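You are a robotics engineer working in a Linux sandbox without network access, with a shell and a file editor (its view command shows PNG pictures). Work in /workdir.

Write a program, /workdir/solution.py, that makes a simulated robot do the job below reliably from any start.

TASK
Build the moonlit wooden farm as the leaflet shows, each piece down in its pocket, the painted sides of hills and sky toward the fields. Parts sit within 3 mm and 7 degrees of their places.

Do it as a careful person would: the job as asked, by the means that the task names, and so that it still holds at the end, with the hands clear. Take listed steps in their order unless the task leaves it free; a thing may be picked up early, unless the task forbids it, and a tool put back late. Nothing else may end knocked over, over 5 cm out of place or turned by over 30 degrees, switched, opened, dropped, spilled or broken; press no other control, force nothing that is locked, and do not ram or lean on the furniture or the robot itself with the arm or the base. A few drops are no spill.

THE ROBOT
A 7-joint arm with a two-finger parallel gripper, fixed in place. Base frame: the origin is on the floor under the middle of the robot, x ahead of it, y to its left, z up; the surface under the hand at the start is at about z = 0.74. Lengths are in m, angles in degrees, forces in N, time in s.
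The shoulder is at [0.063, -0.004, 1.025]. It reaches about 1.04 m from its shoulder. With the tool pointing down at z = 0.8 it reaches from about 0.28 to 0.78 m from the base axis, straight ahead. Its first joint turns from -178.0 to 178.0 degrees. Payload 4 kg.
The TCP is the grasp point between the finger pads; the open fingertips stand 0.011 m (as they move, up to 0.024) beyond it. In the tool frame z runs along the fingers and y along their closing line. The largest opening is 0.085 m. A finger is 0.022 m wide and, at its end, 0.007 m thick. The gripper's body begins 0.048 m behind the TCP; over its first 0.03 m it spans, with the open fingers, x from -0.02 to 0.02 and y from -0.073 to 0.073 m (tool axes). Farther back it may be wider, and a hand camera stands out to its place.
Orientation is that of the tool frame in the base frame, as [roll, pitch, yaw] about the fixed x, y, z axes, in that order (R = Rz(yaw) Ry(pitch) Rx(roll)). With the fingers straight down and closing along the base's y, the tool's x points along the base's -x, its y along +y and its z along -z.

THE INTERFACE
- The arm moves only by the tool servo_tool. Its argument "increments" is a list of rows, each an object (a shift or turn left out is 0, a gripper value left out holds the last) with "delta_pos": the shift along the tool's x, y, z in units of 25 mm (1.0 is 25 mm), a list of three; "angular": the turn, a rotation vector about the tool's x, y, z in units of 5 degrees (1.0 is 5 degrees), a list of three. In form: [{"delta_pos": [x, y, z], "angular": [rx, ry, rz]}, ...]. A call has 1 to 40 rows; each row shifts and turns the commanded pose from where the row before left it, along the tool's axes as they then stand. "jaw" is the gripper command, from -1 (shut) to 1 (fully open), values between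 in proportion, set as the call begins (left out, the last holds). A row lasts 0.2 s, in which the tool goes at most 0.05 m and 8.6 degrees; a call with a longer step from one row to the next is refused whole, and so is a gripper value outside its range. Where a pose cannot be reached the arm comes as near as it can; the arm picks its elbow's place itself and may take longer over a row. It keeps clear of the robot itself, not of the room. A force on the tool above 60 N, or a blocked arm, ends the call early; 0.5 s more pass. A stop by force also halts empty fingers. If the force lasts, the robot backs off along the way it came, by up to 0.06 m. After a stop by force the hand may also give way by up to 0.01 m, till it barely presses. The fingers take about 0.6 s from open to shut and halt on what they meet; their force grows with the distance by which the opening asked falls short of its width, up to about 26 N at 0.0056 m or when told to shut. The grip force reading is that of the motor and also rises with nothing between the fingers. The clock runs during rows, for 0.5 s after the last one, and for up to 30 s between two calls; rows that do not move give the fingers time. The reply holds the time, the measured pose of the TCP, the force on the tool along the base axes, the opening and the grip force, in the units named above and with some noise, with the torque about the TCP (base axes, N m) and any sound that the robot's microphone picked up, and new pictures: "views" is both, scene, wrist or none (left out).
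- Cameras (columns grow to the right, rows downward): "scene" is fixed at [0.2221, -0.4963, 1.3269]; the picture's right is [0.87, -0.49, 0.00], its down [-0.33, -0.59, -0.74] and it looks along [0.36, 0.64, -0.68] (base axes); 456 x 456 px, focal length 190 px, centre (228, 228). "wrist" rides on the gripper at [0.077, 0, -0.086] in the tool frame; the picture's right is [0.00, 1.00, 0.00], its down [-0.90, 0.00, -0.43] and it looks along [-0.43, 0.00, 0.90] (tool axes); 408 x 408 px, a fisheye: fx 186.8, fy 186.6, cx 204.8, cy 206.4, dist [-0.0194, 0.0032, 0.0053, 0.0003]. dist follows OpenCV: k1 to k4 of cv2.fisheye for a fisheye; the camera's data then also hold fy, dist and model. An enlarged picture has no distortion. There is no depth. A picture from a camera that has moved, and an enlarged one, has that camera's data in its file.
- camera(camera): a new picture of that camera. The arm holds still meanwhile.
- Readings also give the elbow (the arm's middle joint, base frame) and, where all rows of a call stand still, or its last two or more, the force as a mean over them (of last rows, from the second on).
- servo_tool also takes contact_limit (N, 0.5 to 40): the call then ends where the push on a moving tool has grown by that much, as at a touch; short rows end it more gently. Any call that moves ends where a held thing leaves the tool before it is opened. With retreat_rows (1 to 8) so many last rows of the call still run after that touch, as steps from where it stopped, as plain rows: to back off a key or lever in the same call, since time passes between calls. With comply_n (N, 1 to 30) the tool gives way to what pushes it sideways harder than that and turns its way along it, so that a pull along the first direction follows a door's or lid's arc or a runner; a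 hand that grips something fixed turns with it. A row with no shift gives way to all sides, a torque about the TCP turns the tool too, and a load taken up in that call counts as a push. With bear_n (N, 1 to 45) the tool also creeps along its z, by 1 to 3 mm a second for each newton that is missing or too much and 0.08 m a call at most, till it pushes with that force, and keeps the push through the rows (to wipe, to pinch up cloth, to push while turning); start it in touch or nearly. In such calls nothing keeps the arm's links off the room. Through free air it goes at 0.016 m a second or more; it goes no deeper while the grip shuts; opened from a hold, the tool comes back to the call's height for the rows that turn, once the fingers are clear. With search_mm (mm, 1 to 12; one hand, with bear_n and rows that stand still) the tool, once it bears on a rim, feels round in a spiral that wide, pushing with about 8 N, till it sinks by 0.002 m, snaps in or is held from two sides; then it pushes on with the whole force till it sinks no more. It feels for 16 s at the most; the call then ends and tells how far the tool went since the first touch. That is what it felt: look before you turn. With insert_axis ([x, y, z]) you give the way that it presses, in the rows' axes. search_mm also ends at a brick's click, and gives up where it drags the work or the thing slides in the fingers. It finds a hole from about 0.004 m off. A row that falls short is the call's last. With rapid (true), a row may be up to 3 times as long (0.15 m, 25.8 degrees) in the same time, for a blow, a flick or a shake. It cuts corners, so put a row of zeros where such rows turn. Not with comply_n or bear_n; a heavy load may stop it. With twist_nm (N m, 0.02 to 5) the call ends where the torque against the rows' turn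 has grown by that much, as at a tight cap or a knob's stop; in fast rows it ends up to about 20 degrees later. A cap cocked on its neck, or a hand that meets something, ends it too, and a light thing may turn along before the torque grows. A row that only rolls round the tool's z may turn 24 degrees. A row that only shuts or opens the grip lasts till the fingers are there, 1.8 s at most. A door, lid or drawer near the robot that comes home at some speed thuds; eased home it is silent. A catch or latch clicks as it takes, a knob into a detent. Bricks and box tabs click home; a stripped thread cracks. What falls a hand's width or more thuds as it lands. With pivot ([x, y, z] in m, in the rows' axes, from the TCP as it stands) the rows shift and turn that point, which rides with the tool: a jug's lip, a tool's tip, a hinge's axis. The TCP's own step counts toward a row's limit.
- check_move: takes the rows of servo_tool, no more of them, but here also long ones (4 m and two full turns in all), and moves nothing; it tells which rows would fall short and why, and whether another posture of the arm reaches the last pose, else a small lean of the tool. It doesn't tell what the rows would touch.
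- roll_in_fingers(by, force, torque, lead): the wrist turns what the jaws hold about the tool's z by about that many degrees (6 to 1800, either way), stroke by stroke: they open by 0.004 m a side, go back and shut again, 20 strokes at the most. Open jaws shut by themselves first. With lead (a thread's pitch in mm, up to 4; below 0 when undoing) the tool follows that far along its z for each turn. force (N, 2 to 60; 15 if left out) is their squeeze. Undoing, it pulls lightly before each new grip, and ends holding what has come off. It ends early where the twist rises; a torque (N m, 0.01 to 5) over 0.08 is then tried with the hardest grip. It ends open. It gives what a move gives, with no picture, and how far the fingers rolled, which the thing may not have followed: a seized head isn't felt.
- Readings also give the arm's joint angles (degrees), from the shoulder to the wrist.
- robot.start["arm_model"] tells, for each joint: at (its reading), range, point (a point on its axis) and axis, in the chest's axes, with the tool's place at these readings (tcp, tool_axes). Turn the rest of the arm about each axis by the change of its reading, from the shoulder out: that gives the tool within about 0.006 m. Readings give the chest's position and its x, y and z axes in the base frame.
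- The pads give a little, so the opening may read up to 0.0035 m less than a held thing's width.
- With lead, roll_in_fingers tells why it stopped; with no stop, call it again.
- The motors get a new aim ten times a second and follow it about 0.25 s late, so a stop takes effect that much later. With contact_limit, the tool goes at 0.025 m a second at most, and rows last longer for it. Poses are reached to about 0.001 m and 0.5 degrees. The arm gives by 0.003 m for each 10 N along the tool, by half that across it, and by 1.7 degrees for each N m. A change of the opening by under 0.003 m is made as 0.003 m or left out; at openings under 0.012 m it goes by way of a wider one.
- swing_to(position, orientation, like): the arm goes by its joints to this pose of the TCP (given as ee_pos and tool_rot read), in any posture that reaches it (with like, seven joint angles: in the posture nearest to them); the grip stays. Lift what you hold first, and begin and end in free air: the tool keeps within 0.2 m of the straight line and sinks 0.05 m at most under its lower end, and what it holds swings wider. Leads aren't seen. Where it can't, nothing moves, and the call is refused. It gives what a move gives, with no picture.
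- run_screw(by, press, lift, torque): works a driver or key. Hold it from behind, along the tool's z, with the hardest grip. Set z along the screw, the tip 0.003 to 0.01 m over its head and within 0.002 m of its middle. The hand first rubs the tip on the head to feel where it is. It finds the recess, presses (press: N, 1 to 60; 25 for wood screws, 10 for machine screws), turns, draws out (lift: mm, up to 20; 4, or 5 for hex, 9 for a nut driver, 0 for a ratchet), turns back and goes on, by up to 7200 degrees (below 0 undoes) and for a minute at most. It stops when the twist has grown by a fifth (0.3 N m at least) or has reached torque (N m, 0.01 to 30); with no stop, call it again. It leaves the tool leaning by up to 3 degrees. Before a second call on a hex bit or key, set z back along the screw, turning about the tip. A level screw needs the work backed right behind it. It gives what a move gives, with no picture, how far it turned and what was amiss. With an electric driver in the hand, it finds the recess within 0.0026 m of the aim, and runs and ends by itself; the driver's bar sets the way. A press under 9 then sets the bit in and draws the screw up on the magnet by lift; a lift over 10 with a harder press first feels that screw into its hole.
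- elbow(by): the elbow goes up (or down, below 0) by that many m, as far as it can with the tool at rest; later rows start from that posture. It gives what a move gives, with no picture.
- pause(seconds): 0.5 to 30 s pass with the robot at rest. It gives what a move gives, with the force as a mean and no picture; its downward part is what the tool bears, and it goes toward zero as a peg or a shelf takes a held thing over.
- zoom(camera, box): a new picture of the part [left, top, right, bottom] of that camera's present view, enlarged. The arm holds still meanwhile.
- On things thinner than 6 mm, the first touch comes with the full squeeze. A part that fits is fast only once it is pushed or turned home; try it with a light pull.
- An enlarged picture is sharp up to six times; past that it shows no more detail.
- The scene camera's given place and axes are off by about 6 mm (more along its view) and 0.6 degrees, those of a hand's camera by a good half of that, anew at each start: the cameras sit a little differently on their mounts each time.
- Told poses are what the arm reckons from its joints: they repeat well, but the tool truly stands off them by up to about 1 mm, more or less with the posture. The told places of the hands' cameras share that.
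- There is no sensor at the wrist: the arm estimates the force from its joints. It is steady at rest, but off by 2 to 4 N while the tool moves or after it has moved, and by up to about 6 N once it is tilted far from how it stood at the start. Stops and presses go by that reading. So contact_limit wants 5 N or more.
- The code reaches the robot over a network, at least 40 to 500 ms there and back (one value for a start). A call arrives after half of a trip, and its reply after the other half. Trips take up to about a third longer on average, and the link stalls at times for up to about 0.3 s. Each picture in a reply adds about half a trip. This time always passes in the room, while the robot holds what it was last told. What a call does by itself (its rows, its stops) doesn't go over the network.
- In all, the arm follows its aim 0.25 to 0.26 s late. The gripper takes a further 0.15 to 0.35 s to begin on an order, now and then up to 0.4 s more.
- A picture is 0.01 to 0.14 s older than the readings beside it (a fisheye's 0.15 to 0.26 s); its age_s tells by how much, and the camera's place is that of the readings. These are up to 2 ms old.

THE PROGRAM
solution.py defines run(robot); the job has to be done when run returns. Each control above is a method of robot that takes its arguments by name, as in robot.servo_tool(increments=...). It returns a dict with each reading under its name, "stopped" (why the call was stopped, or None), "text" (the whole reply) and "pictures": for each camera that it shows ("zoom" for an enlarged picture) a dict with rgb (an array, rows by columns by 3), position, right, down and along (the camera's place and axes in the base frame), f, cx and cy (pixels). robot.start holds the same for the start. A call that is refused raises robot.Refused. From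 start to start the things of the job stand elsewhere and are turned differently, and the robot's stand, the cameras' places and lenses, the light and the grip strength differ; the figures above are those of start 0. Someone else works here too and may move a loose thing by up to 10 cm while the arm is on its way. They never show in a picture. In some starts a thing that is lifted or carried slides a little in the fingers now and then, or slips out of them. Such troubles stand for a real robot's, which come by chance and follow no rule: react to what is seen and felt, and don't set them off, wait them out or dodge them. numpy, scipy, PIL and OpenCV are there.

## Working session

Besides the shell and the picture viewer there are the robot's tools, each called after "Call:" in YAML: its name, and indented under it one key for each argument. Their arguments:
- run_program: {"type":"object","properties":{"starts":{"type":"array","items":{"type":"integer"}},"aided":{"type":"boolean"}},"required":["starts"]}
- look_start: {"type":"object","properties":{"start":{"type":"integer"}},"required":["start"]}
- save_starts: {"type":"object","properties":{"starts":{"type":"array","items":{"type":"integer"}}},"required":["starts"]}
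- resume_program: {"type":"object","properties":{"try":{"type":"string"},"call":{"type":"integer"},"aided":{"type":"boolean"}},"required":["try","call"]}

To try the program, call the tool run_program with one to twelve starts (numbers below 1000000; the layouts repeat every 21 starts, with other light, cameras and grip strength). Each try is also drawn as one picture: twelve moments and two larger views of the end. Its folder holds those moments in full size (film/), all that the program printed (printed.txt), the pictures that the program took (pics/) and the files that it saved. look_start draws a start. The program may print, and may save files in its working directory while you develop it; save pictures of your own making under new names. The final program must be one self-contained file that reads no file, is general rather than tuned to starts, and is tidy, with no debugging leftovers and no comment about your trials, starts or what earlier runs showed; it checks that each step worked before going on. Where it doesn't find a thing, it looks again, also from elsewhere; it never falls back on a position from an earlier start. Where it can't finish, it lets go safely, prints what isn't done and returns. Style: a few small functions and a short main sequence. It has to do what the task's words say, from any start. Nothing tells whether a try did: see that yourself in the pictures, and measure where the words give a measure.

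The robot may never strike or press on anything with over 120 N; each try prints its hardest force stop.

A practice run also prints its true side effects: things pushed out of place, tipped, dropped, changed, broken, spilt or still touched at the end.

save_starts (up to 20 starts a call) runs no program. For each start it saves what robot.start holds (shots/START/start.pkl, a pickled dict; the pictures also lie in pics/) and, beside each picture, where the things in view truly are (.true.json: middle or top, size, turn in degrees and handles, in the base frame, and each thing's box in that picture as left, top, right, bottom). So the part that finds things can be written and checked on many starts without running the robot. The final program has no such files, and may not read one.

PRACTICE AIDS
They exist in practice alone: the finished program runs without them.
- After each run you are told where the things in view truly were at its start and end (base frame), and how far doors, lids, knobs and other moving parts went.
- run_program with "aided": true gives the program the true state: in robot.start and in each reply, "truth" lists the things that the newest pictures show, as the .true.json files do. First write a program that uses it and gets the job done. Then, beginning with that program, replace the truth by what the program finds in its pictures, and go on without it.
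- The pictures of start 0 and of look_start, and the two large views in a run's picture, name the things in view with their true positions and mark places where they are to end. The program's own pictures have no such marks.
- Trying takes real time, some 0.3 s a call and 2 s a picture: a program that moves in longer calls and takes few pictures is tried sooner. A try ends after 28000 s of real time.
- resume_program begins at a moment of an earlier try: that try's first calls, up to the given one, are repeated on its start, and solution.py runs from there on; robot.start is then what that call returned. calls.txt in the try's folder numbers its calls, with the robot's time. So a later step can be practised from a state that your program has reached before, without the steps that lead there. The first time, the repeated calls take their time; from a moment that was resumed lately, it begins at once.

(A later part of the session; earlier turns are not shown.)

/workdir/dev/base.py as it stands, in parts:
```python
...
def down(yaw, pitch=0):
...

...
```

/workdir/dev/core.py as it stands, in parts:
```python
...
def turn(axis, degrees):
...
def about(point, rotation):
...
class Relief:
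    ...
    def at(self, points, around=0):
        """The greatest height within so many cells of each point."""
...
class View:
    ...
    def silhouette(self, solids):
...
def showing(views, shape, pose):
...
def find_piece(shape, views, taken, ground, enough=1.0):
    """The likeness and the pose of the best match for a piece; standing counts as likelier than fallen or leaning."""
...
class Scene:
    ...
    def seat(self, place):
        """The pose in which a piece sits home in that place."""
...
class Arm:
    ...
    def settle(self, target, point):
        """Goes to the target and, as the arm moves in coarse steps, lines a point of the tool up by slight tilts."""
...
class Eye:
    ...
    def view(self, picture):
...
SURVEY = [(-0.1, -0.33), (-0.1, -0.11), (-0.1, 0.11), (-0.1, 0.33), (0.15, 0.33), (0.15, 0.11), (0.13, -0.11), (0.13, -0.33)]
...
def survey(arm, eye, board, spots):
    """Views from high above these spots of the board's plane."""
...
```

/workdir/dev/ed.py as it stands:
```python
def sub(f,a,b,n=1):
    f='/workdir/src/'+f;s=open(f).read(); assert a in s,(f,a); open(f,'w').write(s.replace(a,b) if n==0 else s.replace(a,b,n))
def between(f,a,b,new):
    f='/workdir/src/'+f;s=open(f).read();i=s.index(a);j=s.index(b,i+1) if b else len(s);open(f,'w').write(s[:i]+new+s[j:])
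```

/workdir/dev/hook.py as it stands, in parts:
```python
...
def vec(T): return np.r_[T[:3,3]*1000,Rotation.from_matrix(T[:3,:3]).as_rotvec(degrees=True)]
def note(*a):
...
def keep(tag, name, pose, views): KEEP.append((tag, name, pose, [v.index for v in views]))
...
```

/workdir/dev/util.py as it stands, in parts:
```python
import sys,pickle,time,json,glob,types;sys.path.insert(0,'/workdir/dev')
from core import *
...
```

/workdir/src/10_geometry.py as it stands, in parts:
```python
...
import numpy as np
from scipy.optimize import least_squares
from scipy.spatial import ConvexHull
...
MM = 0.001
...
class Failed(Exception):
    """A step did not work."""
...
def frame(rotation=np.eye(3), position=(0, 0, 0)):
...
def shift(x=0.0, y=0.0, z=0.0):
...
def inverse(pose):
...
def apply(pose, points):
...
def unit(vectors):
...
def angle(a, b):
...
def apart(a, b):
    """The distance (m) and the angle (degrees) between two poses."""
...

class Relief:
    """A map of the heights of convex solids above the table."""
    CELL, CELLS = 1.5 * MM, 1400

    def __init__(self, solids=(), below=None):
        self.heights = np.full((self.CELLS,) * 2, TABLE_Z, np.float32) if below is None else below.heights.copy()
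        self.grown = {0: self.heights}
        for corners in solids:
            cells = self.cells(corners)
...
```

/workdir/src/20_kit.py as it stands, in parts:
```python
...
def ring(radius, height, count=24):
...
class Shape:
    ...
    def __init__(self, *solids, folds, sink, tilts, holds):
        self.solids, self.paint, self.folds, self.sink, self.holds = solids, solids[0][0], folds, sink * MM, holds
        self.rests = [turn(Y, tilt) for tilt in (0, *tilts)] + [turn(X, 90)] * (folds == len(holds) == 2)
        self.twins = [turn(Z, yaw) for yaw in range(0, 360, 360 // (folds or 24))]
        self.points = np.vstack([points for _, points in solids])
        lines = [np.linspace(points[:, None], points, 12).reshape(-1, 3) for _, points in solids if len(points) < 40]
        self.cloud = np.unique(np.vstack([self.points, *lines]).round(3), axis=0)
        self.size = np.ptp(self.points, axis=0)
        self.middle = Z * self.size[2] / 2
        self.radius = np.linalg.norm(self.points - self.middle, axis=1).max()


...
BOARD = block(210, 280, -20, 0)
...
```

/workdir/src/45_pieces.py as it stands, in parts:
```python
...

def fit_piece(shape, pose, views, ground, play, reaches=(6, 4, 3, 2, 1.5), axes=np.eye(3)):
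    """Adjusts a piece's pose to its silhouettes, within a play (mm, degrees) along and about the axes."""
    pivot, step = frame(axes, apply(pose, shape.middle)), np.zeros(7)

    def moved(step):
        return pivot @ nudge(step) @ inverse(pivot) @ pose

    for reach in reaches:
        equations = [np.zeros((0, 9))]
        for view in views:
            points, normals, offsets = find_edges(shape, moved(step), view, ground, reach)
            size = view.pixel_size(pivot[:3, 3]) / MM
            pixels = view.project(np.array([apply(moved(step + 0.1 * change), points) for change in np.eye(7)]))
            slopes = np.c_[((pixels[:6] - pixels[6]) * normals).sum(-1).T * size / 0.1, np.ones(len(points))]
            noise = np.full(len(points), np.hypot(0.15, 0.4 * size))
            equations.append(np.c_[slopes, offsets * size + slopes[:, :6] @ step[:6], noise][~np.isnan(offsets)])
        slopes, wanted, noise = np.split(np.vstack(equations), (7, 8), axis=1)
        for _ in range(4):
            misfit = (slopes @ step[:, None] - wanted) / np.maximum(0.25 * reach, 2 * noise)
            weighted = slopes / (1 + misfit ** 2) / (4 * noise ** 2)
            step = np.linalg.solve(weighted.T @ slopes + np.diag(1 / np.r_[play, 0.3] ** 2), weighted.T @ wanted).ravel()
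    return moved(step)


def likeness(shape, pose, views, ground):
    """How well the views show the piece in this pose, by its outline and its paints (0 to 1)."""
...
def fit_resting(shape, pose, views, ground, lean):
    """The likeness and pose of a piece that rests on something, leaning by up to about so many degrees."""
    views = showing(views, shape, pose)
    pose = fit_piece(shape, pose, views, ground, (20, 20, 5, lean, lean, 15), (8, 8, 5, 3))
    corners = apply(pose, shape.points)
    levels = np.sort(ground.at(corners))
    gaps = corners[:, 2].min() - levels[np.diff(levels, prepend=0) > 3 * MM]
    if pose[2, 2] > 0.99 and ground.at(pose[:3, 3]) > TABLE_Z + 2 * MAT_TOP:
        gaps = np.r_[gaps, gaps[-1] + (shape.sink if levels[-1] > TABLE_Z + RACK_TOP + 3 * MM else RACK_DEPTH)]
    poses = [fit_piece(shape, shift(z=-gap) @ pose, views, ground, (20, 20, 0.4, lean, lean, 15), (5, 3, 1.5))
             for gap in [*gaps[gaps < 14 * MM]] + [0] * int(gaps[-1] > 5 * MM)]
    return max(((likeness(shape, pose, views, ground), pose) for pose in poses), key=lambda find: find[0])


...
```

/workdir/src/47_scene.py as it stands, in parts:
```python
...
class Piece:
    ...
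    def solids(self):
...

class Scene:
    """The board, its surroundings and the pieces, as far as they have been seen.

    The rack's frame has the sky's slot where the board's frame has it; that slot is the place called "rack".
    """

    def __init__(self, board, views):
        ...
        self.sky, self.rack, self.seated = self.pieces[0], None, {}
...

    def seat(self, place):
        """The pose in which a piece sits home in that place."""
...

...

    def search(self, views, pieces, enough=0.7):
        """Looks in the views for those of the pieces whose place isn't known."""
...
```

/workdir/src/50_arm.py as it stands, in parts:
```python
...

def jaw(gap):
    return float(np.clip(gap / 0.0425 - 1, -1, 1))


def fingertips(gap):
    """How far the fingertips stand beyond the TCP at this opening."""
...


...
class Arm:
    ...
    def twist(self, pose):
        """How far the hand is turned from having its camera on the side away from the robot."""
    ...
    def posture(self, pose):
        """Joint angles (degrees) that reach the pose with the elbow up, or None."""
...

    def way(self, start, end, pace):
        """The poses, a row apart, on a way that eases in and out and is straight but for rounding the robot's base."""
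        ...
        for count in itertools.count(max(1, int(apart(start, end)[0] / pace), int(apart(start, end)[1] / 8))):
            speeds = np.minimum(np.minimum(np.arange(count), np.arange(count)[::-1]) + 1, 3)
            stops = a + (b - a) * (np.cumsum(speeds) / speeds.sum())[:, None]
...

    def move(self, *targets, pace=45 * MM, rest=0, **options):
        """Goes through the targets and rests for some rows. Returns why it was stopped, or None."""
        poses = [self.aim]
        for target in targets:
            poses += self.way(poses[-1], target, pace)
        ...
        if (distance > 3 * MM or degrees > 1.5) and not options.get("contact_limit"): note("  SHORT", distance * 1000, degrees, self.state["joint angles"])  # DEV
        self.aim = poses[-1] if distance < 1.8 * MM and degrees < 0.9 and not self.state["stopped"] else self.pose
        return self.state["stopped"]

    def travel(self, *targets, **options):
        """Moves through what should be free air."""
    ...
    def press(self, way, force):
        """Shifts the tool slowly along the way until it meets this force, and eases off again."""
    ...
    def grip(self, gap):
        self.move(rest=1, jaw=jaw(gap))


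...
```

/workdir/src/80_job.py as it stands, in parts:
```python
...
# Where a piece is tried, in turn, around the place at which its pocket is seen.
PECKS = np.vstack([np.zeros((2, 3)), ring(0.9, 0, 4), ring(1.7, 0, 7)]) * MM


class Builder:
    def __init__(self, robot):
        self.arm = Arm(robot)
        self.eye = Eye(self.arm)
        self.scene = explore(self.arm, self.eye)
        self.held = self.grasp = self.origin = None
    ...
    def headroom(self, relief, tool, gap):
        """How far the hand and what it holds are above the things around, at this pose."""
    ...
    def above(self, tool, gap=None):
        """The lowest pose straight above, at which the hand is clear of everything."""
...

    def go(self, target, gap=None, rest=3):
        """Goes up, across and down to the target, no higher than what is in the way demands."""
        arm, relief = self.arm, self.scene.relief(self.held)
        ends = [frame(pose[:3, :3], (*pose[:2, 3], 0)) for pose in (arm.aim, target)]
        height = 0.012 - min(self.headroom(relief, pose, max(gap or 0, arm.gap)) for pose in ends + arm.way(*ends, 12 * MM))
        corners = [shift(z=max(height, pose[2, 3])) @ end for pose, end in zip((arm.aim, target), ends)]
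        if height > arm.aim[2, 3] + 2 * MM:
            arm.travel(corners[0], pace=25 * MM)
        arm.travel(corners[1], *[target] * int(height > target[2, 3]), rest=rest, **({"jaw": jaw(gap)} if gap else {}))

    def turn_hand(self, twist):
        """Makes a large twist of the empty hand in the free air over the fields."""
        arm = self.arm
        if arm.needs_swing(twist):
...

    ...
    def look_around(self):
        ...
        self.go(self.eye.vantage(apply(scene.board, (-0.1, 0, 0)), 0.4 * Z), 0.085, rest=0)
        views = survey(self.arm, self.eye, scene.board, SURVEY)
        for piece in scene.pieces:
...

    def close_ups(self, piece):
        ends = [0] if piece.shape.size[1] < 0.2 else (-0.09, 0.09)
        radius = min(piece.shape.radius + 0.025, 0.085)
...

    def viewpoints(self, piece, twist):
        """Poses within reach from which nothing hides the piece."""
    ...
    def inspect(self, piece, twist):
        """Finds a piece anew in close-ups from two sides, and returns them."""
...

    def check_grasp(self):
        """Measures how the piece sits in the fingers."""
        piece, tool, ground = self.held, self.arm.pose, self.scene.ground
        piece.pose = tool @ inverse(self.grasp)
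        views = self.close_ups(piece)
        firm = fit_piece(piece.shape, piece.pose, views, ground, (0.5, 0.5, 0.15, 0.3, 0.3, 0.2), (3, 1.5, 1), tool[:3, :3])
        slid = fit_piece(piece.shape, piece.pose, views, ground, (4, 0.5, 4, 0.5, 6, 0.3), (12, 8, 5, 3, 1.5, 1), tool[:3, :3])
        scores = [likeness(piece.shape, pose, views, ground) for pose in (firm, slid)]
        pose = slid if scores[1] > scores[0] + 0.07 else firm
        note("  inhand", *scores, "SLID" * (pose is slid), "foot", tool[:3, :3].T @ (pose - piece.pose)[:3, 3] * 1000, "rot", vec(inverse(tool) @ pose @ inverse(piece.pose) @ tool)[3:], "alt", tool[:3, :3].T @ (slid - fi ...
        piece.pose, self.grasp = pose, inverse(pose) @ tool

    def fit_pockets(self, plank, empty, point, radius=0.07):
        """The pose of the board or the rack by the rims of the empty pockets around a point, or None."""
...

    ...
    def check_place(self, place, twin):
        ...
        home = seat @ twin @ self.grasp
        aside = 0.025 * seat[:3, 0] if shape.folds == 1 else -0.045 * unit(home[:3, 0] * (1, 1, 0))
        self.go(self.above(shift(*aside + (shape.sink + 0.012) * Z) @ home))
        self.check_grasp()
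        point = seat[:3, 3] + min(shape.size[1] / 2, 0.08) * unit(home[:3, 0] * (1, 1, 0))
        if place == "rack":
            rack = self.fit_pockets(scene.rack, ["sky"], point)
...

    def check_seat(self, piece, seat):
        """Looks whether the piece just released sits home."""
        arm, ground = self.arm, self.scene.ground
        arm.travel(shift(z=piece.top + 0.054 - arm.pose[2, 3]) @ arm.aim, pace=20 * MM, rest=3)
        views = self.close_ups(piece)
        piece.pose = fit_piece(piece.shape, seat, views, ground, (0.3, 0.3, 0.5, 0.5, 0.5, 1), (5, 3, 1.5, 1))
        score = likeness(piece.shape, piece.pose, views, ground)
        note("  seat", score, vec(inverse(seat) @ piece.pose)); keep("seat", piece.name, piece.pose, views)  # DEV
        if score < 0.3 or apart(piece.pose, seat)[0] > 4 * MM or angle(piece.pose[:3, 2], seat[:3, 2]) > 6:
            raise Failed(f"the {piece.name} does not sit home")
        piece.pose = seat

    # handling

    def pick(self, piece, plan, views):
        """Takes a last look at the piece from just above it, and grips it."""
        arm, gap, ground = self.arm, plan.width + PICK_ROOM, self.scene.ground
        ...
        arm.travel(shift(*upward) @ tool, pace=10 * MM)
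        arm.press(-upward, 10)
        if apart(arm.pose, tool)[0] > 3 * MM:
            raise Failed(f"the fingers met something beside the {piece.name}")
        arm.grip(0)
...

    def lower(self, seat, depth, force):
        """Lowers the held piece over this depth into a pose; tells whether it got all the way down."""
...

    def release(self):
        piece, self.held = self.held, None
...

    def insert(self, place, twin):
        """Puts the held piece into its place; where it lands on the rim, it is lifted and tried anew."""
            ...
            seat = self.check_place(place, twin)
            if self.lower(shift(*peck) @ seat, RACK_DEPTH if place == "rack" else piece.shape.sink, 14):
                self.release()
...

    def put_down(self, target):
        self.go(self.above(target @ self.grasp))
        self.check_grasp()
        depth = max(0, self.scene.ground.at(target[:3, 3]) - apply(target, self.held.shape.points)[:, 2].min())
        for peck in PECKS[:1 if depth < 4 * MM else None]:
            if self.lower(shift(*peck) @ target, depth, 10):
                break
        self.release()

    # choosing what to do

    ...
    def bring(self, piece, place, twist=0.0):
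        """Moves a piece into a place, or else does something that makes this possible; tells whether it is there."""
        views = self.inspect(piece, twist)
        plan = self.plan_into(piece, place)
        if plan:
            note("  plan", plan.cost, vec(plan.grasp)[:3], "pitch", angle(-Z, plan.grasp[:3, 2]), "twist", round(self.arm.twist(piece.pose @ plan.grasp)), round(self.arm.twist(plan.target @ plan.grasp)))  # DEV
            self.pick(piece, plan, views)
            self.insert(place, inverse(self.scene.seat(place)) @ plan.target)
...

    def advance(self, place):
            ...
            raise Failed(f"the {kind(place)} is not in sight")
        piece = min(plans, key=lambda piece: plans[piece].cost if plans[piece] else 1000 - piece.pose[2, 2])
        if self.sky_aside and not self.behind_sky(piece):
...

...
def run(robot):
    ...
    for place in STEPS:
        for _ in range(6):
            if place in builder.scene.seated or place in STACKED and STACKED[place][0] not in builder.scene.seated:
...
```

```bash
cd /workdir && python3 dev/sum.py 017 1500; cut -c1-190 runs/017_start4/out.txt | sed -n 1,45p
```

```text
017_start1 1394 v211 | green tile A.s. | red tile  <263 STOP None [0.3, 0.3, -1.5] []>  <263 SHORT 81.29 0.84 [-30.2, 67.0, -0.8, 2.0, -9.4, 107.8, 72.5]> M <284 STOP None [0.8, -0.2, -1.2] []>  <284 SHORT 11.34 0.16 [-26.3, 72.0, -0.1, 2.4, -9.4, 102.2, 69.1]> M <301 STOP None [0.3, -0.3, -0.8] []>  <301 SHORT 10.32 0.30 [-26.1, 70.4, 5.5, 6.0, -15.0, 100.0, 69.9]> M <325 STOP None [-0.2, -0.5, -1.2] []>  <325 SHORT 9.50 0.47 [-26.0, 71.9, 6.8, 2.1, -16.2, 102.2, 69.0]> M <344 STOP None [-0.3, -0.7, -2.2] []>  <344 SHORT 10.44 0.50 [-26.3, 71.9, 7.7, 2.4, -17.6, 102.2, 68.9]> M <364 STOP None [-0.7, 0.2, -2.1] []>  <364 SHORT 9.81 0.49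 [-26.1, 71.5, 11.3, 3.1, -20.9, 101.8, 69.6]> M <382 STOP None [-0.7, -1.1, -1.6] []>  <382 SHORT 9.88 0.28 [-25.9, 71.3, 11.5, 3.3, -20.9, 101.8, 69.5]> M <395 STOP None [0.0, -0.4, -2.5] []>  <395 SHORT 10.45 0.11 [-26.1, 72.3, 10.8, 1.4, -20.5, 102.8, 69.0]> sM <415 STOP None [0.3, -2.7, -2.1] []>  <415 SHORT 8.97 0.35 [-26.3, 71.6, 11.0, 3.1, -20.7, 101.8, 69.2]>  <429 SHORT 3.65 0.74 [-23.6, 61.9, 9.9, 32.5, -19.3, 82.7, 75.2]> M <431 SHORT 3.27 0.77 [-24.0, 62.2, 10.1, 25.2, -18.7, 89.9, 73.2]>  <433 STOP None [-0.2, -0.5, -2.2] []>  <433 SHORT 7.32 0.45 [-26.5, 72.4, 9.9, 1.2, -19.9, 102.4, 69.3]> sM <453 SHORT 3.00 0.63 [-25.1, 61.5, 8.6, 27.2, -19.3, 88.3, 74.1]> sMMM <511 FAILED the sky does not go in> MMMMMMMMMMMMM <moved 19.33>  <696 FAILED the sky can't be reached>  | olive tile  <711 FAILED the sky can't be reached>  | farmhouse  <719 FAILED the sky ca
017_start13 1010 v193 | green tile s. | red tile sMMMMMsMMsMMMMMM <298 FAILED the red tile does not go in> .sMMMMMMMM. | olive tile s. | farmhouse s. | barn s. | silo s. | right tree s. | chimney s.
017_start3 854 v163 | green tile sM. | red tile sMMM. | olive tile s. | farmhouse sM. | barn sMM. | silo s. | middle tree sM. | chimney s.
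017_start4 1967 v289 | green tile s. | red tile s. | olive tile sM. | farmhouse s. | barn s. | pumpkin  <419 FAILED the fingers met something beside the pumpkin>  <438 FAILED the fingers met something beside the pumpkin> . | barn roof sMMMMMMMMMMM. | middle tree sMMMMsMs. | right tree A.A.sMMMMMMMMM. | chimney s. | moon s. | sky M <1579 SHORT 4.12 0.28 [-6.6, 27.5, -8.2, 94.6, 4.5, 58.4, 86.9]> MMMMMMMMMsMMsM <1778 FAILED the sky does not go in> . <moved 6.35> sMMMMMMs.
   79 v10  CAL 0.96 [ 1.4  1.4 -2.1  0.2  0.3  0.1] [424.9  -3.2 769.5  -0.1   0.1   0.1]
  123 v18    find chimney 0.55 (array([ -98.3, -404.7,  -20.7]), 0)
  123 v18  STEP green tile
  161 v20    inspect 0.77 0.77 [-135.6  289.8  -20.1] tilt 0 moved 0.85
  161 v20    plan 23.56 [-0.   0.  33.1] pitch 0.00 twist 75 31
  172 v21    grip 0.70 0.29 gap 29.90 30.00 [ 0.1  0.4  0.  -0.1 -0.1  0. ]
  178 v22    inhand 0.59 0.78 SLID foot [-2.8 -0.8  2.6] rot [ 0.1 -4.7 -0.1] alt [-2.3 -0.   2.6] gap 29.90
  178 v23    board 0.99 [-0.47, -0.34, -0.17, -0.06]
  189 v23    down n 1 [1.  0.3] [-0.3  0.2 -0.5] [1.4, 1.0, 4.5] j3 -1.40 
  193 v24    seat 0.84 [ 0.   0.3 -0.4  0.1  0.1  0.2]
  193 v24  STEP red tile
  201 v26    inspect 0.76 0.76 [-141.6   83.   -19.3] tilt 0 moved 0.88
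  201 v26    plan 53.65 [ 1.8  0.  35. ] pitch 5.00 twist 28 43
  212 v27    grip 0.70 0.21 gap 29.90 30.00 [ 0.2  0.3  0.8  0.  -0.   0.1]
  216 v28    inhand 0.64 0.90 SLID foot [-0.2 -0.6  1.6] rot [ 0.1  3.7 -0.1] alt [-0.7 -0.   1.5] gap 29.90
  216 v29    board 0.99 [0.32, -0.06, 0.04, -0.03]
  226 v29    down n 0 [-1.4  0.2] [-0.6 -0.2  0.5] [-0.1, 2.8, 3.5] j3 3.40 
  230 v30    seat 0.87 [ 0.1  0.2 -0.2 -0.  -0.  -0.1]
  230 v30  STEP olive tile
  247 v32    inspect 0.81 0.81 [-134.6  140.6  -19.4] tilt 0 moved 1.11
  247 v32    plan 22.27 [ 0.  -0.  33.1] pitch 0.00 twist -64 -36
  259 v33    grip 0.75 0.06 gap 29.90 30.00 [-0.  -0.2  0.5  0.2 -0.1 -0. ]
  263 v34    inhand 0.60 0.81 SLID foot [-2.5 -0.4  2.5] rot [ 0.  -3.8 -0. ] alt [-2.2 -0.1  2.5] gap 29.90
  263 v35    board 0.99 [0.16, 0.49, 0.08, 0.05]
  271 v35    down n 0 [ 0.6 -0.2] [ 0.5 -0.2 -4.4] [-0.4, -0.4, 1.3] j3 -7.10 MISS
  274 v36    inhand 0.86 0.89  foot [-0.1 -0.  -0. ] rot [ 0. -0. -0.] alt [-0.7  0.1  0.4] gap 29.90
  274 v37    board 0.99 [0.07, 0.15, -0.12, -0.01]
  286 v37    down n 1 [ 0.9 -0.2] [-0.3  0.4 -1.1] [-1.3, -0.4, 2.0] j3 -5.10 
  289 v38    seat 0.84 [-0.1 -0.3 -0.3 -0.1 -0.1 -0.2]
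  289 v38  STEP farmhouse
  297 v40    inspect 0.75 0.75 [ -50.  -280.5  -19.5] tilt 0 moved 0.38
  297 v40    plan 6.57 [ 0.  -0.  35.9] pitch 0.00 twist -42 -77
  311 v41    grip 0.85 0.13 gap 26.10 26.00 [-0.2 -0.   0.3 -0.  -0.   0.1]
  315 v42    inhand 0.79 0.91 SLID foot [-0.7  0.3  1.2] rot [ 0.  -0.1 -0. ] alt [-0.9 -0.   1.1] gap 26.10
  315 v43    board 0.95 [0.07, 0.18, 0.01, 0.04]
  333 v43    down n 6 [0.1 0.1] [-0.3 -0.3  1. ] [0.8, 0.4, 1.2] j3 -0.10 
  337 v44    seat 0.94 [ 0.3 -0.4 -0.6 -0.1  0.2 -0. ]
  337 v44  STEP barn
  356 v46    inspect 0.75 0.75 [-153.  -101.8  -19.4] tilt 0 moved 1.01
  356 v46    plan 9.37 [ 0.  -1.  35.9] pitch 5.00 twist 45 74
  370 v47    grip 0.73 0.22 gap 26.10 26.00 [ 0.1 -0.5 -0.5  0.  -0.1  0.1]
  375 v48    inhand 0.69 0.91 SLID foot [-1.4  0.1  2.3] rot [-0.2  0.2  0.1] alt [-1.6 -0.   2.2] gap 26.10
  375 v49    board 0.98 [0.07, -1.18, -0.18, -0.08]
  385 v49    down n 0 [-0.9 -0.2] [ 0.1  0.1 -1.9] [0.1, 0.3, -0.1] j3 -8.60 
  389 v50    seat 0.83 [-0.   0.   0.3 -0.3 -0.2  0. ]
```

```bash
cd /workdir && for s in 3 4 13; do grep -A60 "STEP olive hill" runs/017_start$s/out.txt | cut -c1-170 | grep -v "inspect\|plan \| grip" | head -32; echo; done
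```

```text
  755 v134 STEP olive hill
  775 v142   inhand 0.90 0.91  foot [-0.4  0.5  0. ] rot [ 0.1  0.1 -0.1] alt [ 1.6 -0.3  1.5] gap 8.80
  775 v143   board 0.82 [0.31, -0.46, -0.06, 0.05]
  782 v143   down n 1 [0.1 0. ] [ 0.  -0.3  0.7] [-0.4, 0.2, -0.4] j3 -7.70 
  786 v145   seat 0.95 [ 0.   0.4 -0.3  0.1 -0.3  0.1]
  786 v145 STEP moon
  807 v149   inhand 0.78 0.83  foot [-0.   0.3  0. ] rot [ 0.1 -0.1  0. ] alt [-0.8 -0.1  1.7] gap 8.00
  807 v150   board 1.00 [-0.37, 0.26, -0.04, -0.02]
  816 v150   down n 2 [-0.2 -0.1] [-0.7  0.6 -0.9] [0.6, 0.5, -0.8] j3 -4.00 
  819 v151   seat 0.89 [-0.3  0.1 -0.1  0.1  0.4  0.1]
  819 v151 STEP sky
  838 v159   inhand 0.86 0.86  foot [ 0.2  0.3 -0. ] rot [-0.   0.1 -0. ] alt [ 4.1 -0.1  2.2] gap 8.80
  838 v160   board 1.00 [0.25, 0.36, 0.02, 0.01]
  848 v160   down n 5 [ 0.1 -0. ] [-0.5  0.6 -2.1] [-1.0, -0.4, 0.2] j3 -3.70 
  852 v162   seat 0.92 [ 0.6 -0.2  0.2 -0.4 -0.3  0.1]
  854 v163 END cpu 43.77

 1432 v195 STEP olive hill
 1466 v203   inhand 0.87 0.91  foot [ 0.  -0.3 -0. ] rot [-0.1  0.  -0.1] alt [ 0.1  0.2 -1.7] gap 8.70
 1466 v204   board 0.88 [-0.24, -0.32, -0.07, 0.07]
 1480 v204   down n 3 [ 0.3 -0.2] [-0.6 -0.6 -0.6] [-0.6, -0.7, -0.7] j3 -12.30 
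 1484 v206   seat 0.89 [-0.2  0.5 -0.   0.4  0.2 -0. ]
 1484 v206 STEP moon
 1522 v210   inhand 0.72 0.82 SLID foot [-1.1 -0.4  1.6] rot [ 0.1  0.2 -0. ] alt [-0.9 -0.   1.6] gap 8.10
 1522 v211   board 1.00 [-0.1, 0.4, -0.09, -0.07]
 1537 v211   down n 4 [0.1 0.3] [-0.4 -0.2  0.7] [-0.8, -2.7, 1.6] j3 -6.50 
 1541 v212   seat 0.86 [-0.3  0.   0.1  0.   0.1  0.1]
 1541 v212 STEP sky
 1568 v220   inhand 0.88 0.88  foot [-0.1 -0.1  0. ] rot [-0.2  0.   0.1] alt [1.8 0.4 1.3] gap 8.70
 1568 v221   board 1.00 [0.27, -0.03, -0.01, 0.07]
 1578 v221   down n 1 [0.1 0.1] [-4.   1.2 -5.5] [0.8, -0.1, 1.5] j3 -8.00 MISS
 1579 v221   SHORT 4.12 0.28 [-6.6, 27.5, -8.2, 94.6, 4.5, 58.4, 86.9]
 1581 v223   inhand 0.85 0.86  foot [ 1.1  0.1 -0. ] rot [ 0.1  0.1 -0.1] alt [ 4.2 -0.   1.2] gap 8.70
 1581 v224   board 1.00 [-0.16, 0.05, -0.01, -0.0]
 1600 v224   down n 7 [0.6 0.3] [ 0.7  1.  -6.4] [0.7, -0.8, 1.3] j3 -8.50 MISS
 1603 v226   inhand 0.87 0.88  foot [ 0.3  0.  -0. ] rot [-0.1  0.1  0.1] alt [2.9 0.1 0.7] gap 8.70
 1603 v227   board 1.00 [0.09, 0.05, -0.02, -0.0]
 1619 v227   down n 6 [0.2 0. ] [ 0.3  0.2 -6.4] [-0.2, -0.1, 0.3] j3 -9.10 MISS
 1623 v229   inhand 0.86 0.87  foot [ 0.4  0.  -0. ] rot [ 0.   0.1 -0. ] alt [3.6 0.  1.1] gap 8.70
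 1623 v230   board 0.98 [-0.19, 0.17, -0.01, 0.01]
 1637 v230   down n 5 [-0.1 -0.2] [ 0.2  0.8 -6.3] [0.3, -1.1, 2.3] j3 -9.40 MISS
 1641 v232   inhand 0.86 0.86  foot [-0.3  0.1  0. ] rot [-0.   0.1  0. ] alt [3.5 0.  1.2] gap 8.70
 1641 v233   board 1.00 [0.31, -0.32, -0.01, 0.0]
 1650 v233   down n 0 [ 0.2 -0.1] [ 0.1  1.2 -6.3] [0.5, -1.2, 1.3] j3 -9.70 MISS
 1653 v235   inhand 0.87 0.87  foot [ 0.3 -0.  -0. ] rot [-0.1  0.1  0. ] alt [3.2 0.1 0.9] gap 8.70
 1653 v236   board 1.00 [-0.13, -0.05, -0.01, 0.04]
 1668 v236   down n 5 [-0.2 -0. ] [-0.5  1.2 -6.3] [0.6, 0.1, -0.4] j3 -9.80 MISS
 1671 v238   inhand 0.84 0.86  foot [ 0.7 -0.  -0. ] rot [-0.   0.1 -0.1] alt [3.9 0.1 0.2] gap 8.70
 1671 v239   board 0.98 [-0.18, -0.17, -0.02, 0.03]

  915 v164 STEP olive hill
  934 v172   inhand 0.89 0.89  foot [-0.1  0.4 -0. ] rot [ 0.1  0.1 -0.2] alt [-0.  -0.1 -0.6] gap 8.90
  934 v173   board 0.87 [0.32, 0.09, -0.06, 0.02]
  942 v173   down n 1 [-0.6  0.2] [-0.1  0.1  1. ] [-0.9, 0.1, 1.4] j3 -6.80 
  945 v175   seat 0.95 [ 0.   0.2 -0.1  0.1  0.1  0. ]
  945 v175 STEP moon
  965 v179   inhand 0.83 0.83  foot [-0.4  0.3 -0. ] rot [-0.1 -0.1 -0. ] alt [-0.1  0.  -0.1] gap 7.90
  965 v180   board 1.00 [-0.6, 0.03, -0.07, -0.01]
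  973 v180   down n 2 [-0.1 -0.1] [-0.3 -0.2  0.1] [0.1, -0.3, 1.6] j3 -6.90 
  977 v181   seat 0.86 [-0.5  0.1 -0.1  0.1  0.2  0.1]
  977 v181 STEP sky
  996 v189   inhand 0.89 0.89  foot [0.  0.3 0. ] rot [-0.1  0.1 -0.1] alt [ 3.3 -0.1  2. ] gap 8.90
  996 v190   board 1.00 [0.62, -0.1, -0.0, 0.02]
 1004 v190   down n 2 [ 0.2 -0.2] [-0.2 -0.2 -1.5] [0.6, -0.8, 1.0] j3 -7.50 
 1007 v192   seat 0.81 [ 0.6 -0.3  0.  -0.4 -0.4  0.4]
 1010 v193 END cpu 49.53
```

```bash
cd /workdir/dev && cat > /tmp/e.py <<'EOF'
import sys; sys.path.insert(0,'/workdir/dev')
from ed import *
J='80_job.py'
sub(J,'''PECKS = np.vstack([np.zeros((2, 3)), ring(0.9, 0, 4), ring(1.7, 0, 7)]) * MM
''','''PECKS = np.vstack([np.zeros((2, 3)), ring(0.9, 0, 4), ring(1.7, 0, 7)]) * MM

# How a piece may sit in the fingers (as gripped, slid along them, turned in them): its play, the reaches
# of the search for its edges, and by how much better that has to match the picture to be believed.
IN_HAND = [((0.3, 0.5, 0.3, 0.3, 0.3, 0.2), (3, 1.5, 1), 0),
           ((0.1, 0.5, 5, 0.3, 0.3, 0.2), (10, 6, 3, 1.5, 1), 0.045),
           ((4, 0.5, 4, 0.5, 6, 0.3), (12, 8, 5, 3, 1.5, 1), 0.14)]
''')
between(J,'    def go(self','    def turn_hand','''    def go(self, target, gap=None, rest=3):
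        """Goes to the target in an arch that is no higher than what is in the way demands."""
        arm, relief = self.arm, self.scene.relief(self.held)
        start, end = (frame(pose[:3, :3], (*pose[:2, 3], 0)) for pose in (arm.aim, target))
        way = [start] + arm.way(start, end, 10 * MM, ease=1)
        heights = maximum_filter1d([0.012 - self.headroom(relief, pose, max(gap or 0, arm.gap)) for pose in way], 5)
        heights[[0, -1]] = np.maximum(heights[[0, -1]], (arm.aim[2, 3], target[2, 3]))
        corners = [shift(z=heights[index]) @ way[index] for index in arch(heights)]
        if heights[0] > arm.aim[2, 3] + 2 * MM:
            arm.travel(corners[0], pace=25 * MM)
        arm.travel(*corners[1:], *[target] * int(heights[-1] > target[2, 3]), rest=rest, gap=gap)

''')
sub('10_geometry.py','from scipy.optimize','from scipy.ndimage import maximum_filter1d\nfrom scipy.optimize')
sub('10_geometry.py','class Relief:','''def arch(heights):
    """The indices at which a string drawn taut over these heights bends, and those of its ends."""
    over = heights - np.linspace(heights[0], heights[-1], len(heights))
    top = over.argmax()
    if over[top] < 3 * MM:
        return [0, len(heights) - 1]
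    return arch(heights[:top + 1])[:-1] + [top + index for index in arch(heights[top:])]


class Relief:''')
A='50_arm.py'
sub(A,'def way(self, start, end, pace):','def way(self, start, end, pace, ease=3):')
sub(A,'[::-1]) + 1, 3)','[::-1]) + 1, ease)')
sub(A,'def move(self, *targets, pace=45 * MM, rest=0, **options):','def move(self, *targets, pace=45 * MM, rest=0, gap=None, **options):')
sub(A,'''        poses = [self.aim]
''','''        if gap is not None:
            options["jaw"] = float(np.clip(gap / 0.0425 - 1, -1, 1))
        poses = [self.aim]
''')
between(A,'def jaw(gap)','def fingertips','')
sub(A,'self.move(rest=1, jaw=jaw(gap))','self.move(rest=1, gap=gap)')
sub(A,'''        self.aim = poses[-1] if distance < 1.8 * MM and degrees < 0.9 and not self.state["stopped"] else self.pose
''','''        arrived = max(distance / MM, 2 * degrees) < (1.8 if rest else 4) and not self.state["stopped"]
        self.aim = poses[-1] if arrived else self.pose
''')
P='45_pieces.py'
sub(P,'reaches=(6, 4, 3, 2, 1.5), axes=np.eye(3)):','reaches=(6, 4, 3, 2, 1.5), pivot=None):')
sub(P,'along and about the axes."""','along and about the pivot\'s axes."""')
sub(P,'pivot, step = frame(axes, apply(pose, shape.middle)), np.zeros(7)','pivot, step = shift(*apply(pose, shape.middle)) if pivot is None else pivot, np.zeros(7)')
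sub(P,'+ [0] * int(gaps[-1] > 5 * MM)]','+ [0] * int(np.abs(gaps).min() > 3 * MM)]')
between(J,'    def check_grasp','    def fit_pockets','''    def check_grasp(self):
        """Measures how the piece sits in the fingers."""
        piece, tool, ground = self.held, self.arm.pose, self.scene.ground
        piece.pose = tool @ inverse(self.grasp)
        views, pads = self.close_ups(piece), tool @ shift(z=0.018)
        poses = [fit_piece(piece.shape, piece.pose, views, ground, play, reaches, pads) for play, reaches, _ in IN_HAND]
        scores = [likeness(piece.shape, pose, views, ground) - doubt for pose, (*_, doubt) in zip(poses, IN_HAND)]
        pose = poses[np.argmax(scores)]  # DEV
        note("  inhand", *scores, ["", "SLID", "FREE"][np.argmax(scores)], "foot", tool[:3, :3].T @ (pose - piece.pose)[:3, 3] * 1000, "rot", vec(inverse(tool) @ pose @ inverse(piece.pose) @ tool)[3:], "gap", self.arm.gap * 1000); keep("held0", piece.name, piece.pose, views); keep("held", piece.name, pose, views)  # DEV
        piece.pose = poses[np.argmax(scores)]
        self.grasp = inverse(piece.pose) @ tool

''')
sub(J,'''        aside = 0.025 * seat[:3, 0] if shape.folds == 1 else -0.045 * unit(home[:3, 0] * (1, 1, 0))
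        self.go(self.above(shift(*aside + (shape.sink + 0.012) * Z) @ home))
        self.check_grasp()
        point = seat[:3, 3] + min(shape.size[1] / 2, 0.08) * unit(home[:3, 0] * (1, 1, 0))
''','''        ahead = unit(home[:3, 0] * (1, 1, 0))
        asides = np.outer((0.025, -0.025, -0.015), seat[:3, 0]) if shape.folds == 1 else np.outer((-0.045, -0.02, 0), ahead)
        tools = [self.above(shift(*aside + (shape.sink + 0.012) * Z) @ home) for aside in asides]
        self.go(min(tools, key=lambda tool: (arm.posture(tool) is None, tool[2, 3] > home[2, 3] + 0.11)))
        self.check_grasp()
        point = seat[:3, 3] + min(shape.size[1] / 2, 0.08) * ahead
''')
between(J,'    def check_seat','    # handling','''    def check_seat(self, piece, seat):
        """Looks from two sides whether the piece just released sits home."""
        arm, ground = self.arm, self.scene.ground
        arm.travel(shift(z=piece.top + 0.054 - arm.pose[2, 3]) @ arm.aim, pace=20 * MM, rest=3)
        views = self.close_ups(piece)
        self.go(next(self.viewpoints(piece, arm.twist(arm.aim))), 0.07)
        views += self.close_ups(piece)
        piece.pose = fit_piece(piece.shape, seat, views, ground, (2, 2, 3, 8, 8, 3), (8, 5, 3, 1.5, 1))
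        score = likeness(piece.shape, piece.pose, views, ground)
        off = apply(inverse(seat), piece.middle) - piece.shape.middle
        note("  seat", score, off * 1000, vec(inverse(seat) @ piece.pose)[3:]); keep("seat", piece.name, piece.pose, views)  # DEV
        if score < 0.3 or (np.abs(off) > np.array([5, 8, 2.3]) * MM).any() or angle(piece.pose[:3, 2], seat[:3, 2]) > 6:
            raise Failed(f"the {piece.name} does not sit home")
        piece.pose = seat

''')
sub(J,'''        arm.press(-upward, 10)
        if apart(arm.pose, tool)[0] > 3 * MM:
''','''        if apart(arm.pose, arm.aim)[0] > 1.2 * MM:
            arm.travel(shift(*(arm.aim - arm.pose)[:3, 3]) @ arm.aim)
        arm.press(-upward, 10)
        if (arm.pose - tool)[:3, 3] @ unit(upward) > 3 * MM or apart(arm.pose, tool)[0] > 5 * MM:
''')
EOF
python3 /tmp/e.py; grep -n "pumpkin" -A8 ../runs/017_start4/out.txt | cut -c1-200 | head -24; sed -n 1,3p ../runs/017_start4/calls.txt | cut -c1-300; grep -n " 41[0-9]\.[0-9]" ../runs/017_start4/calls.txt | cut -c1-260 | head
```

```text
46:  389 v50  STEP pumpkin
47-  407 v52    inspect 0.92 0.92 [  -6.6 -359.4  -19. ] tilt 0 moved 1.08
48-  407 v52    plan 24.96 [ 0.  -0.  39.4] pitch 0.00 twist -38 -42
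49:  419 v53    FAILED the fingers met something beside the pumpkin
50:  419 v53  STEP pumpkin
51-  426 v55    inspect 0.92 0.92 [  -6.5 -359.5  -19.2] tilt 0 moved 0.24
52-  426 v55    plan 24.49 [ 0.  -0.  39.4] pitch 0.00 twist -43 -42
53:  438 v56    FAILED the fingers met something beside the pumpkin
54:  438 v56  STEP pumpkin
55-  446 v58    inspect 0.91 0.92 [  -6.5 -359.6  -19.1] tilt 0 moved 0.15
56-  446 v58    plan 25.19 [ 0.  -0.  39.4] pitch 0.00 twist -36 -42
57-  458 v59    grip 0.88 0.22 gap 26.10 27.00 [ 0.  -0.4 -0.8 -0.  -0.1  0. ]
58-  463 v60    inhand 0.85 0.89  foot [-0.  -0.4  0. ] rot [ 0.  -0.1  0. ] alt [-0.7  0.   0.1] gap 26.10
59-  463 v61    board 0.99 [0.05, 0.99, 0.01, 0.07]
60-  478 v61    down n 4 [ 0.2 -0.2] [ 0.   0.1 -1. ] [0.5, 0.3, 0.1] j3 3.20 
61-  482 v62    seat 0.84 [ 0.3  0.1  0.2 -0.   0.  -0.1]
62-  482 v62  STEP silo
1 2.3 s swing_to
2 4.2 s servo_tool
3 13.1 s swing_to
177:177 410.7 s servo_tool
178:178 411.4 s zoom
179:179 413.1 s servo_tool
180:180 417.5 s servo_tool
181:181 418.7 s servo_tool
```

```bash
cd /workdir && python3 - <<'EOF'
import re,glob,collections
D=collections.defaultdict(list)
for f in glob.glob('runs/017*/out.txt'):
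    for l in open(f):
        if 'STEP' in l: s=l.split('STEP')[1].strip()
        if ' down ' in l and 'start1/' not in f:
            v=re.findall(r'\[([^\]]*)\]',l); D[s.split()[-1]].append(float(v[1].split()[2]))
for k,v in D.items(): print(k,sorted(v))
EOF
```

```text
tile [-7.7, -7.6, -6.7, -6.6, -6.4, -6.1, -5.4, -5.3, -5.3, -5.3, -5.3, -5.2, -5.0, -4.7, -4.7, -4.5, -4.5, -4.4, -4.4, -4.2, -4.0, -3.2, -3.1, -2.9, -2.6, -2.5, -2.2, -1.1, -0.5, -0.5, 0.4, 0.4, 0.5, 0.7, 1.5, 2.0]
farmhouse [-6.9, 0.2, 1.0, 1.2]
barn [-4.4, -4.4, -1.9, 0.5, 1.0]
pumpkin [-1.0, -0.7, -0.6]
silo [-0.3, -0.1, 0.2]
dome [-0.3, 0.6, 1.3]
roof [-7.4, -7.4, -7.3, -7.1, -7.0, -6.8, -6.1, -5.4, -5.2, -4.7, -4.3, -1.0, -0.9, -0.5, -0.4, -0.2, -0.1]
tree [-8.3, -8.2, -8.1, -8.1, -8.0, -7.8, -7.5, -7.3, -7.2, -7.2, -7.1, -6.9, -6.4, -6.2, -6.2, -2.2, -2.1, -1.9, -1.6, -1.4, -1.0, -0.9, -0.6, -0.5, -0.4, 0.7]
chimney [0.1, 0.5, 0.5]
hill [-1.1, -1.0, -0.9, -0.6, -0.4, -0.2, -0.0, 0.7, 1.0]
moon [-0.9, 0.1, 0.7]
sky [-10.1, -8.6, -6.4, -6.4, -6.3, -6.3, -6.3, -6.3, -6.2, -6.1, -5.5, -5.2, -4.7, -4.7, -4.7, -4.5, -4.4, -4.2, -2.8, -2.1, -1.5, -0.9, 0.1]
```

```bash
cd /workdir/dev && cat > /tmp/e.py <<'EOF'
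import sys; sys.path.insert(0,'/workdir/dev')
from ed import *
J='80_job.py'
between(J,'    def lower(self','    def release','''    def lead_with_corner(self, seat, depth):
        """Sets a corner of a long panel into the slot, slides it to the slot's end and levels the panel about it."""
        arm, outward = self.arm, np.sign(self.grasp[1, 0]) * Y
        corner, axis = outward * self.held.shape.size[1] / 2, np.cross(Z, outward)
        tilted = seat @ shift(*(depth + 0.003) * Z - 0.004 * outward) @ about(corner, turn(axis, 2.5))
        arm.settle(tilted @ self.grasp, apply(inverse(self.grasp), corner))
        arm.press(-(depth + 0.001) * Z, 10)
        arm.press(0.0065 * seat[:3, :3] @ outward, 7)
        arm.move(arm.aim @ inverse(self.grasp) @ about(corner, turn(axis, -2.5)) @ self.grasp, pace=1.5 * MM, contact_limit=10)

    def lower(self, seat, depth):
        """Lowers the held piece over this depth into a pose; tells whether it got all the way down."""
        arm, home = self.arm, seat @ self.grasp
        self.go(self.above(shift(z=depth + 0.008) @ home), rest=0)
        if self.held.shape.long and depth > 4 * MM:
            self.lead_with_corner(seat, depth)
        else:
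            arm.settle(shift(z=depth + 0.003) @ home, inverse(self.grasp)[:3, 3])
        first = home[:3, :3].T @ (arm.pose @ inverse(self.grasp) - seat)[:3, 3] * 1000  # DEV
        arm.press((home[2, 3] - 0.003 - arm.aim[2, 3]) * Z, 10)
        note("  down", "n", arm.attempts, first, home[:3, :3].T @ (arm.pose @ inverse(self.grasp) - seat)[:3, 3] * 1000, arm.state["wrist_force"], "j3", arm.state["joint angles"][2], "MISS" * int(arm.pose[2, 3] - home[2, 3] > 2.7 * MM))  # DEV
        if arm.gap < 4 * MM:
            raise Failed(f"the {self.held.name} has slipped out")
        return arm.pose[2, 3] - home[2, 3] < 2.7 * MM

''')
sub(J,'else piece.shape.sink, 14):','else piece.shape.sink):')
sub(J,'ends = [0] if piece.shape.size[1] < 0.2 else (-0.09, 0.09)','ends = (-0.09, 0.09) if piece.shape.long else [0]')
sub('20_kit.py','        self.middle = Z * self.size[2] / 2\n','        self.middle, self.long = Z * self.size[2] / 2, self.size[1] > 0.2\n')
between(J,'    def put_down','    # choosing what','''    def put_down(self, target):
        depth = max(0, self.scene.ground.at(target[:3, 3]) - apply(target, self.held.shape.points)[:, 2].min())
        for peck in PECKS[:1 if depth < 4 * MM else None]:
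            self.go(self.above(target @ self.grasp))
            self.check_grasp()
            if self.lower(shift(*peck) @ target, depth):
                break
        self.release()

''')
between(J,'        views = survey(self.arm','    def close_ups','''        scene.refresh(survey(self.arm, self.eye, scene.board, SURVEY))

''')
sub(J,'''        off = apply(inverse(seat), piece.middle) - piece.shape.middle
        note("  seat", score, off * 1000,''','''        note("  seat", score, (apply(inverse(seat), piece.middle) - piece.shape.middle) * 1000,''')
sub(J,'if score < 0.3 or (np.abs(off) > np.array([5, 8, 2.3]) * MM).any() or angle(piece.pose[:3, 2], seat[:3, 2]) > 6:','if score < 0.3 or not piece.sits(seat):')
sub(J,'''        views = self.inspect(piece, twist)
''','''        views = self.inspect(piece, twist)
        if piece.sits(self.scene.seat(place)):
            piece.pose = self.scene.seat(place)
            return True
''')
sub(J,'piece = min(plans, key=lambda piece: plans[piece].cost if plans[piece] else 1000 - piece.pose[2, 2])',
 'piece = min(plans, key=lambda piece: (not scene.on_board(piece), plans[piece].cost if plans[piece] else 1000 - piece.pose[2, 2]))')
sub(J,'for _ in range(6):','for _ in range(10):')
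S='47_scene.py'
sub(S,'''

class Scene:''','''
    def sits(self, seat):
        """Whether it is upright and down in the pocket of this seat."""
        off = np.abs(apply(inverse(seat), self.middle) - self.shape.middle) / MM
        return (off < (5, 8, 2.3)).all() and angle(self.pose[:3, 2], seat[:3, 2]) < 6


class Scene:''')
sub(S,'''    def seat(self, place):''','''    def on_board(self, piece):
        return (np.abs(apply(inverse(self.board), piece.middle)) < BOARD.max(0))[:2].all()

    def seat(self, place):''')
between(S,'    def search(self',None,'''    def search(self, views, pieces, enough=0.7, least=0.35):
        """Looks in the views for those of the pieces whose place isn't known."""
        for piece in pieces:
            if piece.pose is None:
                known = [self.leaflet] + [solid for other in self.pieces for solid in other.solids()]
                taken = [cv2.dilate(view.silhouette(known), np.ones((5, 5))) + 1 - view.silhouette([self.table]) for view in views]
                score, pose = find_piece(piece.shape, views, taken, self.ground, enough)
                piece.pose = pose if score > least else None
                piece.score = score; keep('find', piece.name, pose, views)  # DEV
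                if score < 0.55: note('  find', piece.name, score, None if pose is None else (vec(inverse(self.board) @ pose)[:3], round(angle(Z, pose[:3, 2]))))  # DEV

    def refresh(self, views):
        """Looks for the pieces that are lost, and for those that no longer show where they were."""
        self.search(views, self.pieces)
        for piece in self.pieces:
            before = piece.pose
            if before is not None and likeness(piece.shape, before, showing(views, piece.shape, before), self.ground) < 0.25:
                piece.pose = None
                self.search(views, [piece], least=0.5)
                if piece.pose is None or apart(before, piece.pose)[0] < 6 * MM:
                    piece.pose = before
                else:
                    note("  gone", piece.name, apart(before, piece.pose)[0] * 1000)  # DEV
                    self.seated = {place: other for place, other in self.seated.items() if other is not piece}


''')
EOF
python3 /tmp/e.py && cd /workdir && python3 dev/build.py hook && python3 -c "import solution" && cat dev/build.py
```

```text
import sys,glob,re
src=''.join(open(f).read() for f in sorted(glob.glob('/workdir/src/*.py')))
clean=''.join(l for l in src.splitlines(True) if not l.rstrip().endswith('# DEV'))
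open('/workdir/dev/core.py','w').write(clean)
extra=''.join(open(f'/workdir/dev/{f}.py').read() for f in sys.argv[1:] if f!='final')
if len(sys.argv)>1: open('/workdir/solution.py','w').write((src.rstrip()+'\n\n\n'+extra) if extra else clean.rstrip()+'\n')
```

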